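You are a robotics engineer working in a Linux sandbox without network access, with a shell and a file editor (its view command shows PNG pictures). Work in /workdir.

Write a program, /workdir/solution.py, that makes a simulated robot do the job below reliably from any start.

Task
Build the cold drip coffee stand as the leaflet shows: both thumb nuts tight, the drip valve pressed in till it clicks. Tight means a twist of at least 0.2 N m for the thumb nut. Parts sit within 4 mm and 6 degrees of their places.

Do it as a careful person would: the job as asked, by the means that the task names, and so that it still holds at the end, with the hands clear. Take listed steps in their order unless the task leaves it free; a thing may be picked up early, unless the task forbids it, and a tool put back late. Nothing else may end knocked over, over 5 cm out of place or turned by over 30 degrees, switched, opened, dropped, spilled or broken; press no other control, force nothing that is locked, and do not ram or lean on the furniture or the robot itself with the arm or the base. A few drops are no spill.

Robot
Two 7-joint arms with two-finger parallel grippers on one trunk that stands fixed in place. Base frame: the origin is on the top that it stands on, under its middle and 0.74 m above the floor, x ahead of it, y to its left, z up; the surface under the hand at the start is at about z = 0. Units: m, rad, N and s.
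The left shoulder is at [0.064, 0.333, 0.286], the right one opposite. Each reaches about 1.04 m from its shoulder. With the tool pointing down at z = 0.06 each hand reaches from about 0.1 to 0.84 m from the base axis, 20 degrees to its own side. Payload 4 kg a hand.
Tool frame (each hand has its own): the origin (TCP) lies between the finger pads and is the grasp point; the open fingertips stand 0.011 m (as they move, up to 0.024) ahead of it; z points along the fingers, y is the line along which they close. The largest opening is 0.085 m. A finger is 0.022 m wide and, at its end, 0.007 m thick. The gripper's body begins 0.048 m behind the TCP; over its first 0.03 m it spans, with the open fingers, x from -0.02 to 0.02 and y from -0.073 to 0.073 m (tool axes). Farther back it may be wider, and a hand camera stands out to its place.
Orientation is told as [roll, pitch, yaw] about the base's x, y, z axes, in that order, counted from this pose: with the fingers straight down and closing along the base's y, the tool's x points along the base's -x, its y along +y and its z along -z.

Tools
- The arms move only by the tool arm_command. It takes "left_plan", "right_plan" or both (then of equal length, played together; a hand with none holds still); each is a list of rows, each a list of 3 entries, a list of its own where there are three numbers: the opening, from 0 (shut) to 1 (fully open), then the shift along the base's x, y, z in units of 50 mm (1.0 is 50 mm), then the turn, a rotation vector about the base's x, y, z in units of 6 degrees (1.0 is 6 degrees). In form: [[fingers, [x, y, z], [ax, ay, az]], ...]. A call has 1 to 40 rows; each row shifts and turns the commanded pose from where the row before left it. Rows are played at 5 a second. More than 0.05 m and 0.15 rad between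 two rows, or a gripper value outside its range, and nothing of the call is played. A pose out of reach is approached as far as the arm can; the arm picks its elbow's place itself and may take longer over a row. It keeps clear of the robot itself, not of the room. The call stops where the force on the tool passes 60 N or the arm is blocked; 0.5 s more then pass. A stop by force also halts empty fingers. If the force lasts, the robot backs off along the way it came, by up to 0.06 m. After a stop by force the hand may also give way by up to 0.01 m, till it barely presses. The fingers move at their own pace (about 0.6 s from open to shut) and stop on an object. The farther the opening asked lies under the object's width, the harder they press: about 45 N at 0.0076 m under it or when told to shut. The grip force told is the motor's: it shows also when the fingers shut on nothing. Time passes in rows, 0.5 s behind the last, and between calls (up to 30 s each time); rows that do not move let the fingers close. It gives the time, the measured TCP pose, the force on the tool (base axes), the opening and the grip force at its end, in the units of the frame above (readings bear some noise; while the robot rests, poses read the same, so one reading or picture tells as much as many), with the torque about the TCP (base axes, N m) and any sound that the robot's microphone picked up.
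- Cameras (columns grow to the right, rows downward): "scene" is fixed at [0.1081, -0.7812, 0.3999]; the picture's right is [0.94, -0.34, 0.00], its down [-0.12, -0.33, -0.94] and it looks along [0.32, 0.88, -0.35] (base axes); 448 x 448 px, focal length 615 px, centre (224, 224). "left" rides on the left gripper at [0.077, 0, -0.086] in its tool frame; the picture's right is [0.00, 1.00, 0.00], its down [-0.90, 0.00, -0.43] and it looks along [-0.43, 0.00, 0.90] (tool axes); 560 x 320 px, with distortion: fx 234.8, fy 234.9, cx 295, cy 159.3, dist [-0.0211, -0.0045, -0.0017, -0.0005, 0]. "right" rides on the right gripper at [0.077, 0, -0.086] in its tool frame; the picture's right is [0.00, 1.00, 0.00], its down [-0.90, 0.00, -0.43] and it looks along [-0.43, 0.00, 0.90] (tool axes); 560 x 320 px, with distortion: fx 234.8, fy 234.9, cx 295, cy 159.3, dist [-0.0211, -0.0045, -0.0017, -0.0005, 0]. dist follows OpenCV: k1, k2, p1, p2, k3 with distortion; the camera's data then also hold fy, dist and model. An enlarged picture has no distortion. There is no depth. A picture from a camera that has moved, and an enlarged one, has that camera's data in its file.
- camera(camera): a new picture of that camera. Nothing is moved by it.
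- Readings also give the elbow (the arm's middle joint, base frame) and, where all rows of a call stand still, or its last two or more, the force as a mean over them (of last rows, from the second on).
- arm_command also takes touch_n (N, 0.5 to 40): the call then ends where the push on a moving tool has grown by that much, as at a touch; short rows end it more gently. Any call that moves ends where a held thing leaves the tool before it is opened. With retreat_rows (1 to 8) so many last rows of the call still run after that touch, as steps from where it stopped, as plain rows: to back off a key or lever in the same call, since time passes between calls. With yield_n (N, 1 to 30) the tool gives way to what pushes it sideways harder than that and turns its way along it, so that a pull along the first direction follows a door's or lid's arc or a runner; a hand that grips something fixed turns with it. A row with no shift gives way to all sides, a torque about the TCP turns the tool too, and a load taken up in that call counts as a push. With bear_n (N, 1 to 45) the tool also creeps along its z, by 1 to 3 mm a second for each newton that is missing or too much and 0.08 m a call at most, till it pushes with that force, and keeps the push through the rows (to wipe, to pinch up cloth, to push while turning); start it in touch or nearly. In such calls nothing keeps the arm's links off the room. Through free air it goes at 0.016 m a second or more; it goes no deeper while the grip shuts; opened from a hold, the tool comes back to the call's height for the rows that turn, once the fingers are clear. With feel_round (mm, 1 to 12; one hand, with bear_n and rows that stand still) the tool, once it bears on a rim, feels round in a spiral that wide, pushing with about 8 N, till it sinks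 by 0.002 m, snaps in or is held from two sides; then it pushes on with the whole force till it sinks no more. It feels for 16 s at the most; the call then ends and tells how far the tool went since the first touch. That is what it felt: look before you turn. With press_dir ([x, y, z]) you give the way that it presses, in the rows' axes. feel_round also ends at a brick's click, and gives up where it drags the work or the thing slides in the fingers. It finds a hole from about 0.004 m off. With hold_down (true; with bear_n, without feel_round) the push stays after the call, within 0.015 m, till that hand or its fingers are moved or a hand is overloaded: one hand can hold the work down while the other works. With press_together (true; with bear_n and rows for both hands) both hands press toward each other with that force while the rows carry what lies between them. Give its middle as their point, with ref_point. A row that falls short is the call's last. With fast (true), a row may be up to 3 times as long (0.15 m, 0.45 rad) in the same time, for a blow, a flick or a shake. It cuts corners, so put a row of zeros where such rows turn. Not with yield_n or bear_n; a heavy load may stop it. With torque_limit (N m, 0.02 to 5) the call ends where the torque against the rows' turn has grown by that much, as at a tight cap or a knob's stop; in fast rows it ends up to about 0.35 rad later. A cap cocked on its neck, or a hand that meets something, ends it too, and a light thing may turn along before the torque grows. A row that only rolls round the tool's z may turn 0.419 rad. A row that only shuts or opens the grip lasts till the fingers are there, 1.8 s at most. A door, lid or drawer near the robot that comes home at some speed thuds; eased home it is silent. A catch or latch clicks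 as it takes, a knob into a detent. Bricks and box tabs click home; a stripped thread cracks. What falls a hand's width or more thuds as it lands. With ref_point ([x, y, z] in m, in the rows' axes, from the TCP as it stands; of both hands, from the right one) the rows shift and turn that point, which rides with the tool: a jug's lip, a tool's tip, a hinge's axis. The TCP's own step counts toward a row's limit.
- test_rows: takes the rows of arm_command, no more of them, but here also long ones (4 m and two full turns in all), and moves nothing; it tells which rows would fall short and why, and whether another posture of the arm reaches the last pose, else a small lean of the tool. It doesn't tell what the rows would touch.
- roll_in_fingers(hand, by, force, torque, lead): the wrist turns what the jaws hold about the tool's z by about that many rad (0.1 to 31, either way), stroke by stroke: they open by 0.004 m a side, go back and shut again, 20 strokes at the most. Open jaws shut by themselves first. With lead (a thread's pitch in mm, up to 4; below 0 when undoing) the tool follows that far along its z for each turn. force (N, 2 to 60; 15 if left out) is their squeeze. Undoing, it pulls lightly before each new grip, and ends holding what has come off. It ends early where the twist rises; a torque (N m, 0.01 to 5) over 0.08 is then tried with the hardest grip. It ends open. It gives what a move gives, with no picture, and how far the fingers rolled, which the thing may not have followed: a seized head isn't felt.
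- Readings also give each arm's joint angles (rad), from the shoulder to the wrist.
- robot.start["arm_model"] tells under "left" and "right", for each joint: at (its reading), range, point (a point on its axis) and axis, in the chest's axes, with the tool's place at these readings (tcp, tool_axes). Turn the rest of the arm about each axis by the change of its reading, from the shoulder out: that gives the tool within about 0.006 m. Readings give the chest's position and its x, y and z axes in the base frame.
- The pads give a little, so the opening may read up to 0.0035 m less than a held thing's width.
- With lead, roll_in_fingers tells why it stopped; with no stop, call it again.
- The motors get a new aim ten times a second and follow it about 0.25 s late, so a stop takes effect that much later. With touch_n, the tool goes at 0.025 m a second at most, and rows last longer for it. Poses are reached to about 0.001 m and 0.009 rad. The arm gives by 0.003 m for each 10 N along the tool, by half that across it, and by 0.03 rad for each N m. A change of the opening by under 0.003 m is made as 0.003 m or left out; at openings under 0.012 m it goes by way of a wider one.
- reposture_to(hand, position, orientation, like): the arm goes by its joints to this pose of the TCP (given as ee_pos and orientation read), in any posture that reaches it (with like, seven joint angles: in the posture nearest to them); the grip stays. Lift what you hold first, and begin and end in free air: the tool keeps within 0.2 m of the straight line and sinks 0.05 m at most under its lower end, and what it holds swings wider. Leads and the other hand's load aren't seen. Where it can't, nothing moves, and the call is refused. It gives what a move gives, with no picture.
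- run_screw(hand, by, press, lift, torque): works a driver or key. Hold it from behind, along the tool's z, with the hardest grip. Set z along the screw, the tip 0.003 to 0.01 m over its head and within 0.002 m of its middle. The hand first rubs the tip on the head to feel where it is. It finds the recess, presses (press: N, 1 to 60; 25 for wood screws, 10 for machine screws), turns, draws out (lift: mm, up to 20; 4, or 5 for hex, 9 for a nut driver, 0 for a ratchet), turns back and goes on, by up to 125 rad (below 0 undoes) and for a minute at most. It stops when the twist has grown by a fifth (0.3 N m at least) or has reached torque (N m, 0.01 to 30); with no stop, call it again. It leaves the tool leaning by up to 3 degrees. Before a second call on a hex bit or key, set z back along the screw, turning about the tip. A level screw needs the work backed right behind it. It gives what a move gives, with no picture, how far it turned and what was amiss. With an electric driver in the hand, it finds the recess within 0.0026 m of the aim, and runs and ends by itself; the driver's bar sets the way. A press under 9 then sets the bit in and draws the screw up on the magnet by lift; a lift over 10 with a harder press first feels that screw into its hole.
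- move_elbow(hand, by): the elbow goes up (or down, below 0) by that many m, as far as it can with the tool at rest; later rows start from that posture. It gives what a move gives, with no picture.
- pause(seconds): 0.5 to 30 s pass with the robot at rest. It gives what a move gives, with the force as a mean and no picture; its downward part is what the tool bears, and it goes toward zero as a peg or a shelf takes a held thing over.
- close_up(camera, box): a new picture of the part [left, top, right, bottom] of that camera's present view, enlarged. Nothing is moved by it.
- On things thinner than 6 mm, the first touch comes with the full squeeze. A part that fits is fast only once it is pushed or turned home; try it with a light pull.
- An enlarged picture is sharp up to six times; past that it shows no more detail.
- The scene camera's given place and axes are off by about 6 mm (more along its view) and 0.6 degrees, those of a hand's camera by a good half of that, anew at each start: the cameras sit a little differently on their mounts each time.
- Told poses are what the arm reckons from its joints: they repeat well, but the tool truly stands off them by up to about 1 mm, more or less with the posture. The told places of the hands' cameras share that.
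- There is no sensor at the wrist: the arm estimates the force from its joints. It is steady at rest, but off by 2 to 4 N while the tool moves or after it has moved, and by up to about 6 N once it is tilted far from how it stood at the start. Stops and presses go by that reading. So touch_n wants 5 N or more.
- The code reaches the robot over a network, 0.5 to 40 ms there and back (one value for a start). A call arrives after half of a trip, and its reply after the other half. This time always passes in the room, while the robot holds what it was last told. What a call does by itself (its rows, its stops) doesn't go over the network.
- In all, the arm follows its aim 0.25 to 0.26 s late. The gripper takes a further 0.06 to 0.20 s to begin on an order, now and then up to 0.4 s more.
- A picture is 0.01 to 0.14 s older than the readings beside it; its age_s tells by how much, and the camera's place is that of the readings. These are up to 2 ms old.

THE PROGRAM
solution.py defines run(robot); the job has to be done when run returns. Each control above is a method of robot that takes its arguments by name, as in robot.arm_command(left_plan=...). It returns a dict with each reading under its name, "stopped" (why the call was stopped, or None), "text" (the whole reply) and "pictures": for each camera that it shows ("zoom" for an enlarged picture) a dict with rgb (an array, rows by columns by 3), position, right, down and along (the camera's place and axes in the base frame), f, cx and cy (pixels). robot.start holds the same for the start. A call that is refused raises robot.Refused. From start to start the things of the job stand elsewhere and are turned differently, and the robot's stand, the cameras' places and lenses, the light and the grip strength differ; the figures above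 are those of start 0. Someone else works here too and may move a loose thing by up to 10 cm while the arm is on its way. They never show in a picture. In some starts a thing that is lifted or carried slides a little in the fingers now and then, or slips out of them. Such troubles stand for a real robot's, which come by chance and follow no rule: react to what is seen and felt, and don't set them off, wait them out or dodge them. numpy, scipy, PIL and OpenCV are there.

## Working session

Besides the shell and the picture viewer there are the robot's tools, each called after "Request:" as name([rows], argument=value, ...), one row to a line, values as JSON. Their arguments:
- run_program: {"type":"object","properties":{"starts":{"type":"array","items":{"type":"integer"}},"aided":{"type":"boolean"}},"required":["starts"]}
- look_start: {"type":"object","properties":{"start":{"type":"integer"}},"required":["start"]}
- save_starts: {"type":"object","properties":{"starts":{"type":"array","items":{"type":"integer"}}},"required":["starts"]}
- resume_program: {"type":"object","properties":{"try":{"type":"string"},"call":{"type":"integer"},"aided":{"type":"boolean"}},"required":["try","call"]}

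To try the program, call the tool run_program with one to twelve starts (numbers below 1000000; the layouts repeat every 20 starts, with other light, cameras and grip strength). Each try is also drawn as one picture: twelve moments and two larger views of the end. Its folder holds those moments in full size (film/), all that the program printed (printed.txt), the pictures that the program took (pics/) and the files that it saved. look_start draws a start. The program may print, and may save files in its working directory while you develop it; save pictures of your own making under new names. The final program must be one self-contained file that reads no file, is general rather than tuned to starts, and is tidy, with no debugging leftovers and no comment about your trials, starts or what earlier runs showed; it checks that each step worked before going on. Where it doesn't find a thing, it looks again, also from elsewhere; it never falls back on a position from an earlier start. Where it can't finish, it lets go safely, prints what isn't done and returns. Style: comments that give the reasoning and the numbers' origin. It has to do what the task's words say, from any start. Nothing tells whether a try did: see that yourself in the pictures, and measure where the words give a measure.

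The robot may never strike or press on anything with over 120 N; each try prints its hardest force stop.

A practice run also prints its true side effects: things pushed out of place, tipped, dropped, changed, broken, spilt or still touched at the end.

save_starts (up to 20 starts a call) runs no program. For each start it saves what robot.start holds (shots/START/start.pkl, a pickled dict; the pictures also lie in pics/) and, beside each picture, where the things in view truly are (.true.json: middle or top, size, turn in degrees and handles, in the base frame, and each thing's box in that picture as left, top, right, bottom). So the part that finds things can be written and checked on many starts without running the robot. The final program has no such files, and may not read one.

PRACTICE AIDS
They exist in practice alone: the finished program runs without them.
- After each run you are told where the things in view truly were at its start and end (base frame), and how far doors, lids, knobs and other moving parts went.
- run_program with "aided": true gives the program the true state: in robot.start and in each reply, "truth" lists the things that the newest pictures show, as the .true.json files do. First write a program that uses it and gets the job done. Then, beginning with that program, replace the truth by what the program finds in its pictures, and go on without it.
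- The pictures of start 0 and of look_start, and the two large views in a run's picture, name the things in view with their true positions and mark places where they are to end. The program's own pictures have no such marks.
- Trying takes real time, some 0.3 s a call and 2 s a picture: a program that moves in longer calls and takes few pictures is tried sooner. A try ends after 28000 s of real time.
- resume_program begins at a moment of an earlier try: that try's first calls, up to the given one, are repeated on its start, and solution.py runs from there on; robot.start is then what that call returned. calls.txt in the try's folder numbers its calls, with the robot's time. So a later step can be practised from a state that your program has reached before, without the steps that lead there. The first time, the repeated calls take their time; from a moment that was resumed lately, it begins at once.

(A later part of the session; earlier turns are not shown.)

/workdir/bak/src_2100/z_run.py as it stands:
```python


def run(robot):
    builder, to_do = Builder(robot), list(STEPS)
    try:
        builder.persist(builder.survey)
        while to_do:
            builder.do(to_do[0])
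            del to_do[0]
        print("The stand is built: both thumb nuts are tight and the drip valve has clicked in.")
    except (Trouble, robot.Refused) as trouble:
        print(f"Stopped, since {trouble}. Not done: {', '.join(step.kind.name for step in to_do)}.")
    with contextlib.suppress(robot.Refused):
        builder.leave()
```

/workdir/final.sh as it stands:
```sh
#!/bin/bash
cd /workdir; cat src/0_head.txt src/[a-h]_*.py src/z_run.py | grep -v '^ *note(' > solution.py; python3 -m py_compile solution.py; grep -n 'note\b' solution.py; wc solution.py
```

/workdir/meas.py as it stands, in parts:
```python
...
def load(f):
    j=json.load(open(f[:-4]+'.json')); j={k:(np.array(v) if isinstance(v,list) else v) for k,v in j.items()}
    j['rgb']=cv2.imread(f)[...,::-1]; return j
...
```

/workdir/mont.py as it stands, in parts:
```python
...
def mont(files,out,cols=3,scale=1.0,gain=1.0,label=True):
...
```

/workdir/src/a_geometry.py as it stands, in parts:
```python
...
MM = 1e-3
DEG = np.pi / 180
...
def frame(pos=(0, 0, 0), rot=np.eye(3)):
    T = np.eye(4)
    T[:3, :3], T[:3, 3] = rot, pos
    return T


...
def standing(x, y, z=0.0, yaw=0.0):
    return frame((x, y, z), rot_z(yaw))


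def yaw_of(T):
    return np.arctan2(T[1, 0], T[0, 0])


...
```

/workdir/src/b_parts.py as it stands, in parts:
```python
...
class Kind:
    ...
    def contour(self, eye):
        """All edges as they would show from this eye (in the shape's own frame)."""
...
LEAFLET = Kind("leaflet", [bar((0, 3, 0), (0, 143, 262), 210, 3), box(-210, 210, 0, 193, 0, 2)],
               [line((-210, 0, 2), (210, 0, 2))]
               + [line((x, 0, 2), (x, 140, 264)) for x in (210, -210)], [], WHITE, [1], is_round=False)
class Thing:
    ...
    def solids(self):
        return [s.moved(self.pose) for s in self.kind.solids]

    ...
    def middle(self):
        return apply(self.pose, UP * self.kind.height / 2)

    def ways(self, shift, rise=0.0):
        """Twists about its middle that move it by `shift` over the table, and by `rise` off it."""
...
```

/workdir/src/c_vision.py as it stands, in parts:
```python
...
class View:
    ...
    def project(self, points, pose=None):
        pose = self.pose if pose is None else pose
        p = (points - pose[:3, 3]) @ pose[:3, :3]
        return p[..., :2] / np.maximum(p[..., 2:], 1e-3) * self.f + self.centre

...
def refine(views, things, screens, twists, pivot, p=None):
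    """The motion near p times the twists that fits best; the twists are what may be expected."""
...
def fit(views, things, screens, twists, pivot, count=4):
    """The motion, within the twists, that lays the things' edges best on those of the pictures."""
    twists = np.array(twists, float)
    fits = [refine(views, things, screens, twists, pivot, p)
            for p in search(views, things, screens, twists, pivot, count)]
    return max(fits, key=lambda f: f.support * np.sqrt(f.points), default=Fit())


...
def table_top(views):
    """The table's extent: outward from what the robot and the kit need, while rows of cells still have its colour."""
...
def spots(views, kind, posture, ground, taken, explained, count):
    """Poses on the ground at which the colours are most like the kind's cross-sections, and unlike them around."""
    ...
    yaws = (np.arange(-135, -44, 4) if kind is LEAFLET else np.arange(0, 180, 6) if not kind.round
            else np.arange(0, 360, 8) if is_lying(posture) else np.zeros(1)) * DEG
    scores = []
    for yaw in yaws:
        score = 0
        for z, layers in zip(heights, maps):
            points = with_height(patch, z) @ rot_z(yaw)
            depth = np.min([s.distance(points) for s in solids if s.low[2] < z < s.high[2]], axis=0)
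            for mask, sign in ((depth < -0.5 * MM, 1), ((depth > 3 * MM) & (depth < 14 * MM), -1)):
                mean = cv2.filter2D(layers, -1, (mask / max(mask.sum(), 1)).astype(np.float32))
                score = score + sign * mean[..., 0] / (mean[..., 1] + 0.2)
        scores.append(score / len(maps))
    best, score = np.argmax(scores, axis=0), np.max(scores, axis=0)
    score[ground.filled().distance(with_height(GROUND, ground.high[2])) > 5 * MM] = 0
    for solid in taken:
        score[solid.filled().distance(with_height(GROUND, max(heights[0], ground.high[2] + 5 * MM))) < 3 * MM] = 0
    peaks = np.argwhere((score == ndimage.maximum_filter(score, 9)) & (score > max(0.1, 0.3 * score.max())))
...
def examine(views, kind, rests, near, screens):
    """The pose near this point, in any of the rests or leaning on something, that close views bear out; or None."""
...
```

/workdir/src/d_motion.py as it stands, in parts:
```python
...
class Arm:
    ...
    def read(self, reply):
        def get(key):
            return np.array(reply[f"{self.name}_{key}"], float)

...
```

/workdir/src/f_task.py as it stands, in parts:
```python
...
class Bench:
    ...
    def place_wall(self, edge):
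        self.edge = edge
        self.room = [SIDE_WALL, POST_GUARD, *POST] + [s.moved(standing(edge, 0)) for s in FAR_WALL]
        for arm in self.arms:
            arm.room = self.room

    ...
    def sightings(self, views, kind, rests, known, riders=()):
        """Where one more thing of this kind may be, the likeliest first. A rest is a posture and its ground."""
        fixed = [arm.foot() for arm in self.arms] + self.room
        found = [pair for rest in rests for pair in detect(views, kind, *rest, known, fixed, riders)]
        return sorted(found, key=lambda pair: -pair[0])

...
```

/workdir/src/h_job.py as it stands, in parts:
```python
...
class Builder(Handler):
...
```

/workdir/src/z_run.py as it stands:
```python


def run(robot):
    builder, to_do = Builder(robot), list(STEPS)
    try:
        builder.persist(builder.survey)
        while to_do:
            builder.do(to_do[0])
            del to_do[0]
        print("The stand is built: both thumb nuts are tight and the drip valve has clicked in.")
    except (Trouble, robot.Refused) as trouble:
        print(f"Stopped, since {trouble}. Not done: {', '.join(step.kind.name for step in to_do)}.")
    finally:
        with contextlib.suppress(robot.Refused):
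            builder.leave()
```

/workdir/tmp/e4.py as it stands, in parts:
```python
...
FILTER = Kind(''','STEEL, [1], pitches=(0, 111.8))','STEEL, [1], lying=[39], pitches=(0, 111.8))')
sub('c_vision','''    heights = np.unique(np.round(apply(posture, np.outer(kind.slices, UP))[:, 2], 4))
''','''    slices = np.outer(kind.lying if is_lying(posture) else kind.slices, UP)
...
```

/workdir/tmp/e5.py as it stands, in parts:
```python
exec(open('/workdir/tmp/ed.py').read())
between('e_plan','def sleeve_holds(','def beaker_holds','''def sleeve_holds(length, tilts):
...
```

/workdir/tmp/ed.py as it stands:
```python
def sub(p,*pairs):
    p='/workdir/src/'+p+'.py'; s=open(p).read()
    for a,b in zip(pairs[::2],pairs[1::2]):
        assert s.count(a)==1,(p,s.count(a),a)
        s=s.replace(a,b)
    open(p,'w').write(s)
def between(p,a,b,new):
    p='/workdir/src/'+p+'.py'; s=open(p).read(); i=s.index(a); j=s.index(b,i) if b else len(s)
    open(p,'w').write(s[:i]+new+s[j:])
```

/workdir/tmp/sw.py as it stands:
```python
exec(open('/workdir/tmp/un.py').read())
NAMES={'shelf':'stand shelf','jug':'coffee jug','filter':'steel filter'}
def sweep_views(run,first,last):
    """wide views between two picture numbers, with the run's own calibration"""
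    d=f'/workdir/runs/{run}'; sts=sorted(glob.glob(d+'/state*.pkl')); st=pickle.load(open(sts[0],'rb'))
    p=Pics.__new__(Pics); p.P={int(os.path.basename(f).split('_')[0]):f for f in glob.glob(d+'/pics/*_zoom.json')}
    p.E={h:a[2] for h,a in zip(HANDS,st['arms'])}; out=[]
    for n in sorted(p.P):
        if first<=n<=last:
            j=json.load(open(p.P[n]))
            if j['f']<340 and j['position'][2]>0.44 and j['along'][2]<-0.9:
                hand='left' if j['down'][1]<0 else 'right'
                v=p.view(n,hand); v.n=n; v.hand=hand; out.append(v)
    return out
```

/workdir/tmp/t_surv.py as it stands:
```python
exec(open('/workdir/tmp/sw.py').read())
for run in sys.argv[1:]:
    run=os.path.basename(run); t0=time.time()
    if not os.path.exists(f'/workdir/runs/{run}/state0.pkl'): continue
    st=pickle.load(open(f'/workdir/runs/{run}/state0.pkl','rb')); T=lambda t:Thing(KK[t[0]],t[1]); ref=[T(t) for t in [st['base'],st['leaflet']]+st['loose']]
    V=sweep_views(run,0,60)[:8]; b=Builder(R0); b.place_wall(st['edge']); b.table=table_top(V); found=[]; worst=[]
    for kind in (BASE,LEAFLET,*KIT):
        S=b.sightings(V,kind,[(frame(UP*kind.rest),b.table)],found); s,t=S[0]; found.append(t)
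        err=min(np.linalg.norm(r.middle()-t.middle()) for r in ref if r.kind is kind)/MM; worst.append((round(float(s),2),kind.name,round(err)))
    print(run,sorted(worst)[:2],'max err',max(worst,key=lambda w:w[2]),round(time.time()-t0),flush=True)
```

View /workdir/tmp/m.png

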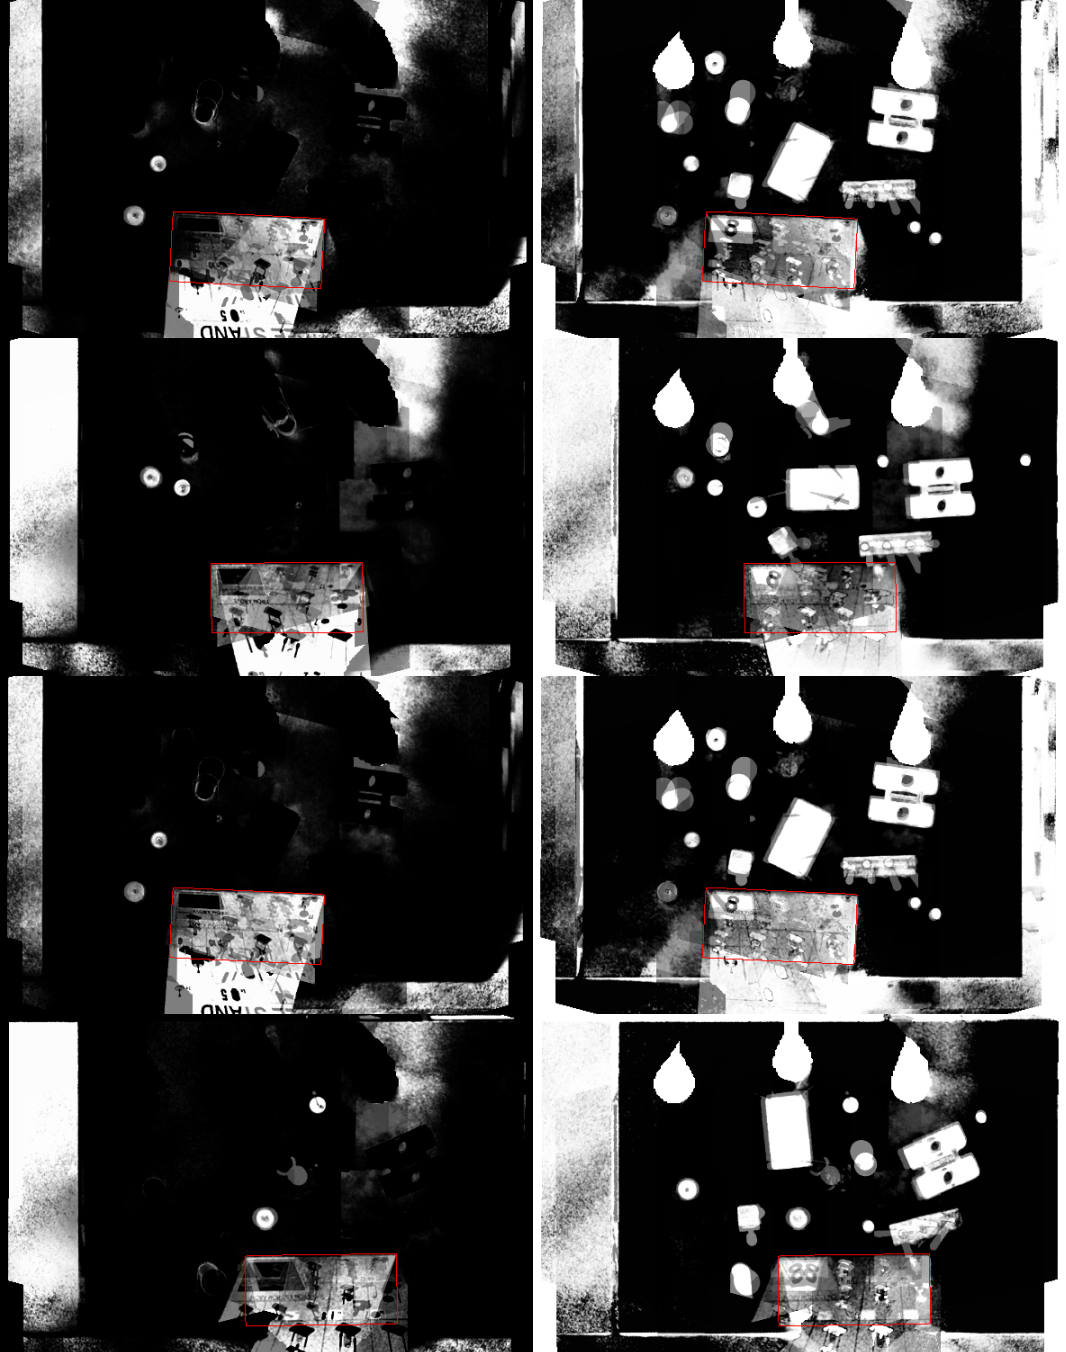

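```bash
cd /workdir && cat > tmp/e6.py <<'EOF'
exec(open('/workdir/tmp/ed.py').read())
sub('c_vision','''            for mask, sign in ((depth < -0.5 * MM, 1)''','''            if kind is LEAFLET:     # seen from above, its upper half covers what is behind and beside it
                depth[points[..., 1] > 0.1] = 0
            for mask, sign in ((depth < -0.5 * MM, 1)''')
EOF
python3 tmp/e6.py; cat > tmp/t_lf.py <<'EOF'
exec(open('/workdir/tmp/sw.py').read())
for run in sys.argv[1:]:
    run=os.path.basename(run)
    if not os.path.exists(f'/workdir/runs/{run}/state0.pkl'): continue
    st=pickle.load(open(f'/workdir/runs/{run}/state0.pkl','rb')); T=lambda t:Thing(KK[t[0]],t[1]); base,leaf=T(st['base']),T(st['leaflet'])
    V=sweep_views(run,0,60)[:8]
    if len(V)<7: continue
    b=Builder(R0); b.place_wall(st.get('edge',0.8)); table=table_top(V)
    sp=spots(V,LEAFLET,frame(),table,base.solids(),[],6)
    S=[(round(float(s),2),round(np.linalg.norm(t.middle()-leaf.middle())/MM)) for s,t in b.sightings(V,LEAFLET,[(frame(),table)],[base])]
    print(run[4:],[(((p[:2,3]-leaf.pose[:2,3])/MM).round().astype(int).tolist(),round((yaw_of(p)-yaw_of(leaf.pose))/DEG)) for p,s in sp[:1]],S[0],[s for s in S if s[1]>10][:1],flush=True)
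EOF
(timeout 570 python3 tmp/t_lf.py runs/034_* runs/038_* > tmp/o1.txt 2>&1 & timeout 570 python3 tmp/t_lf.py runs/033_* runs/032_* > tmp/o2.txt 2>&1; wait); cat tmp/o1.txt tmp/o2.txt | paste - -
```

```text
start105 [([-3, -6], 2)] (0.64, 1) [(0.33, 37)]	start125 [([2, 59], -2)] (0.48, 2) [(0.28, 53)]
start80 [([0, -2], 2)] (0.65, 1) [(0.18, 161)]	start81 [([-3, -2], -2)] (0.64, 1) [(0.34, 88)]
start82 [([-1, -8], 2)] (0.48, 1) [(0.25, 34)]	start83 [([38, -10], 18)] (0.42, 1) [(0.24, 56)]
start84 [([0, -4], 1)] (0.66, 1) [(0.41, 55)]	start86 [([-1, 3], -1)] (0.58, 1) [(0.24, 60)]
start87 [([-634, 422], -49)] (0.46, 1) [(0.06, 804)]	start88 [([220, -18], 2)] (0.61, 1) [(0.45, 11)]
start92 [([-620, 426], 3)] (0.41, 0) [(0.0, 752)]	start96 [([-9, 1], -3)] (0.58, 6) [(0.36, 21)]
start0 [([-1, -2], 2)] (0.6, 1) [(0.28, 60)]	start1 [([0, -4], 2)] (0.57, 1) [(0.18, 166)]
start10 [([0, 3], 1)] (0.7, 1) [(0.25, 176)]	start13 [([-2, 1], -1)] (0.68, 1) [(0.15, 167)]
start15 [([-1, 1], 2)] (0.62, 1) [(0.23, 177)]	start16 [([-4, 55], -1)] (0.58, 1) [(0.35, 54)]
start2 [([0, -21], 2)] (0.44, 14) [(0.44, 14)]	start3 [([-4, 6], -2)] (0.56, 1) [(0.31, 125)]
start4 [([-1, -4], 1)] (0.7, 1) [(0.38, 53)]	start6 [([-3, 0], -1)] (0.67, 0) [(0.3, 37)]
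start7 [([-3, -2], -1)] (0.57, 1) [(0.28, 91)]	start9 [([-3, -2], -2)] (0.55, 1) [(0.1, 139)]
start69 [([-1, -6], 2)] (0.65, 1) [(0.41, 17)]	start70 [([218, -5], 1)] (0.65, 1) [(0.36, 23)]
start71 [([0, 5], 0)] (0.47, 1) [(0.23, 87)]	start72 [([0, 6], -1)] (0.52, 0) [(0.26, 61)]
start73 [([1, 2], -1)] (0.57, 1) [(0.28, 37)]	start74 [([0, 0], 1)] (0.65, 1) [(0.28, 38)]
start75 [([-2, -1], 2)] (0.66, 1) [(0.32, 37)]	start76 [([-6, 36], -4)] (0.59, 5) [(0.34, 122)]
start78 [([236, -3], 0)] (0.64, 1) [(0.3, 62)]	start79 [([-3, 0], 2)] (0.58, 1) [(0.37, 13)]
start85 [([2, -3], 2)] (0.59, 1) [(0.31, 26)]	start97 [([-3, -2], -1)] (0.65, 1) [(0.36, 54)]
```

```bash
cd /workdir && cat > tmp/e7.py <<'EOF'
exec(open('/workdir/tmp/ed.py').read())
between('c_vision','''    likely, sightings = spots(''','''def examine(''','''    # Walls, and daylight in a shadow, can be as white as the leaflet. Its print has many edges to mislead a fit.
    count, shifts = (12, (0.03, 0.02)) if kind is LEAFLET else (6, (0.012,))
    likely, sightings = spots(views, kind, posture, ground, screens + fixed, explained, count), []
    for (spot, colour), end in itertools.product(likely, ends):
        thing = Thing(kind, spot @ standing(0, 0, 0, end) @ posture)
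        for shift in shifts:
            things = [thing] + [Thing(t.kind, thing.pose @ t.pose) for t in riders]
            found = fit(views, things, screens, thing.ways(shift), thing.middle(), 2)
            thing.pose = found.moved @ thing.pose
        # One whole view of a small part has some 80 points on its edges. Those of glass are fainter.
        sure = found.support * (1.3 if kind.clear else 1) * np.sqrt(colour * min(1.0, found.points / 150))
        sightings.append((sure, thing))
    return sightings


''')
EOF
python3 tmp/e7.py; sed -i "s/,S\[0\],\[s for s in S if s\[1\]>10\]\[:1\]/,S[0],sum(s[1]<7 for s in S),[s for s in S if s[1]>10][:1]/; s/print(run\[4:\],\[(((p.*for p,s in sp\[:1\]\]/print(run[4:]/" tmp/t_lf.py; time (timeout 570 python3 tmp/t_lf.py runs/034_* runs/038_* > tmp/o1.txt 2>&1 & timeout 570 python3 tmp/t_lf.py runs/033_* runs/032_* runs/030_* runs/031_* > tmp/o2.txt 2>&1; wait); cat tmp/o1.txt tmp/o2.txt | paste - - -
```

```text
start105 (0.64, 1) 2 [(0.41, 15)]	start125 (0.49, 2) 1 [(0.28, 53)]	start80 (0.65, 1) 2 [(0.3, 206)]
start81 (0.64, 1) 2 [(0.34, 88)]	start82 (0.49, 1) 2 [(0.35, 14)]	start83 (0.42, 1) 1 [(0.24, 57)]
start84 (0.66, 1) 1 [(0.41, 55)]	start86 (0.58, 1) 2 [(0.24, 60)]	start87 (0.46, 1) 4 [(0.18, 81)]
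start88 (0.61, 1) 2 [(0.28, 39)]	start92 (0.41, 1) 2 [(0.17, 12)]	start96 (0.58, 6) 4 [(0.32, 122)]
start0 (0.6, 1) 3 [(0.28, 60)]	start1 (0.57, 1) 2 [(0.19, 167)]	start10 (0.7, 1) 3 [(0.21, 175)]
start13 (0.68, 1) 2 [(0.19, 24)]	start15 (0.62, 1) 2 [(0.24, 177)]	start16 (0.58, 1) 3 [(0.35, 54)]
start2 (0.44, 14) 0 [(0.44, 14)]	start3 (0.56, 1) 1 [(0.37, 17)]	start4 (0.7, 1) 2 [(0.4, 59)]
start6 (0.67, 0) 2 [(0.3, 37)]	start7 (0.58, 1) 2 [(0.28, 88)]	start9 (0.55, 1) 2 [(0.21, 91)]
start69 (0.65, 1) 3 [(0.25, 87)]	start70 (0.65, 1) 4 [(0.33, 37)]	start71 (0.47, 1) 2 [(0.24, 86)]
start72 (0.52, 0) 2 [(0.26, 61)]	start73 (0.57, 1) 2 [(0.28, 37)]	start74 (0.64, 1) 2 [(0.28, 19)]
start75 (0.66, 1) 2 [(0.45, 16)]	start76 (0.6, 5) 3 [(0.44, 13)]	start78 (0.64, 1) 2 [(0.3, 62)]
start79 (0.58, 1) 2 [(0.32, 61)]	start85 (0.59, 1) 2 [(0.23, 106)]	start97 (0.66, 1) 2 [(0.36, 54)]
start40 (0.56, 1) 3 [(0.26, 175)]	start41 (0.66, 1) 2 [(0.33, 86)]	start42 (0.49, 1) 1 [(0.34, 16)]
start43 (0.54, 1) 1 [(0.39, 15)]	start44 (0.68, 1) 2 [(0.26, 88)]	start46 (0.66, 1) 2 [(0.32, 59)]
start47 (0.65, 2) 2 [(0.29, 38)]	start48 (0.64, 1) 3 [(0.3, 86)]	start49 (0.64, 0) 2 [(0.21, 40)]
start50 (0.55, 2) 2 [(0.3, 89)]	start51 (0.53, 1) 4 [(0.28, 59)]	start52 (0.4, 2) 3 [(0.16, 250)]
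start53 (0.65, 1) 2 [(0.21, 22)]	start54 (0.64, 1) 2 [(0.3, 90)]	start55 (0.57, 8) 0 [(0.21, 86)]
start56 (0.53, 10) 0 [(0.33, 46)]		
real	2m22.839s
user	4m13.943s
sys	0m0.753s
```

```bash
cd /workdir && cat > tmp/t_lf3.py <<'EOF'
exec(open('/workdir/tmp/sw.py').read())
ims=[]
for run in ('038_start2','030_start56','034_start96'):
    run=os.path.basename(glob.glob('/workdir/runs/03[0-8]_'+run[4:])[-1]) if not os.path.exists('/workdir/runs/'+run) else run
    st=pickle.load(open(f'/workdir/runs/{run}/state0.pkl','rb')); T=lambda t:Thing(KK[t[0]],t[1]); base,leaf=T(st['base']),T(st['leaflet'])
    V=sweep_views(run,0,60)[:8]; b=Builder(R0); b.place_wall(st.get('edge',0.8)); table=table_top(V)
    s,t=b.sightings(V,LEAFLET,[(frame(),table)],[base])[0]
    print(run,[(round(refine(V,[x],base.solids(),x.ways(0.2*MM),x.middle()).support,2),(x.pose[:2,3]/MM).round(),round(yaw_of(x.pose)/DEG,1)) for x in (leaf,t)])
    for v in sorted(V,key=lambda v:-len(v.contour([leaf])[0]))[:2]:
        im=np.ascontiguousarray(v.rgb[...,::-1].astype(np.uint8))
        for x,c in ((leaf,(0,0,255)),(t,(0,255,0))):
            for p in v.project(v.contour([x])[0]): cv2.circle(im,tuple(p.round().astype(int).tolist()),1,c,-1)
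        ims.append(im)
mont(ims,'tmp/m.png',2,1.15)
EOF
python3 tmp/t_lf3.py
```

```text
038_start2 [(np.float64(0.51), array([522., -52.]), np.float64(-88.7)), (np.float64(0.72), array([522., -65.]), np.float64(-88.6))]
031_start56 [(np.float64(0.57), array([ 598., -114.]), np.float64(-89.7)), (np.float64(0.77), array([ 597., -124.]), np.float64(-89.9))]
034_start96 [(np.float64(0.63), array([ 601., -121.]), np.float64(-87.8)), (np.float64(0.78), array([ 596., -124.]), np.float64(-90.0))]
```

```bash
cd /workdir && ./final.sh && awk 'length>120{print FILENAME":"FNR}' solution.py; cp -r src bak/src_2200; timeout 250 python3 tmp/t_surv.py runs/034_start125 runs/034_start92 runs/033_start73
```

```text
  2344  15066 117270 solution.py
034_start125 [(0.38, 'drip valve', 1), (0.47, 'jug', 1)] max err (0.49, 'leaflet', 2) 21
034_start92 [(0.41, 'leaflet', 1), (0.41, 'water tank', 1)] max err (0.72, 'base', 1) 19
033_start73 [(0.38, 'jug', 1), (0.47, 'drip valve', 1)] max err (0.72, 'base', 1) 21
```

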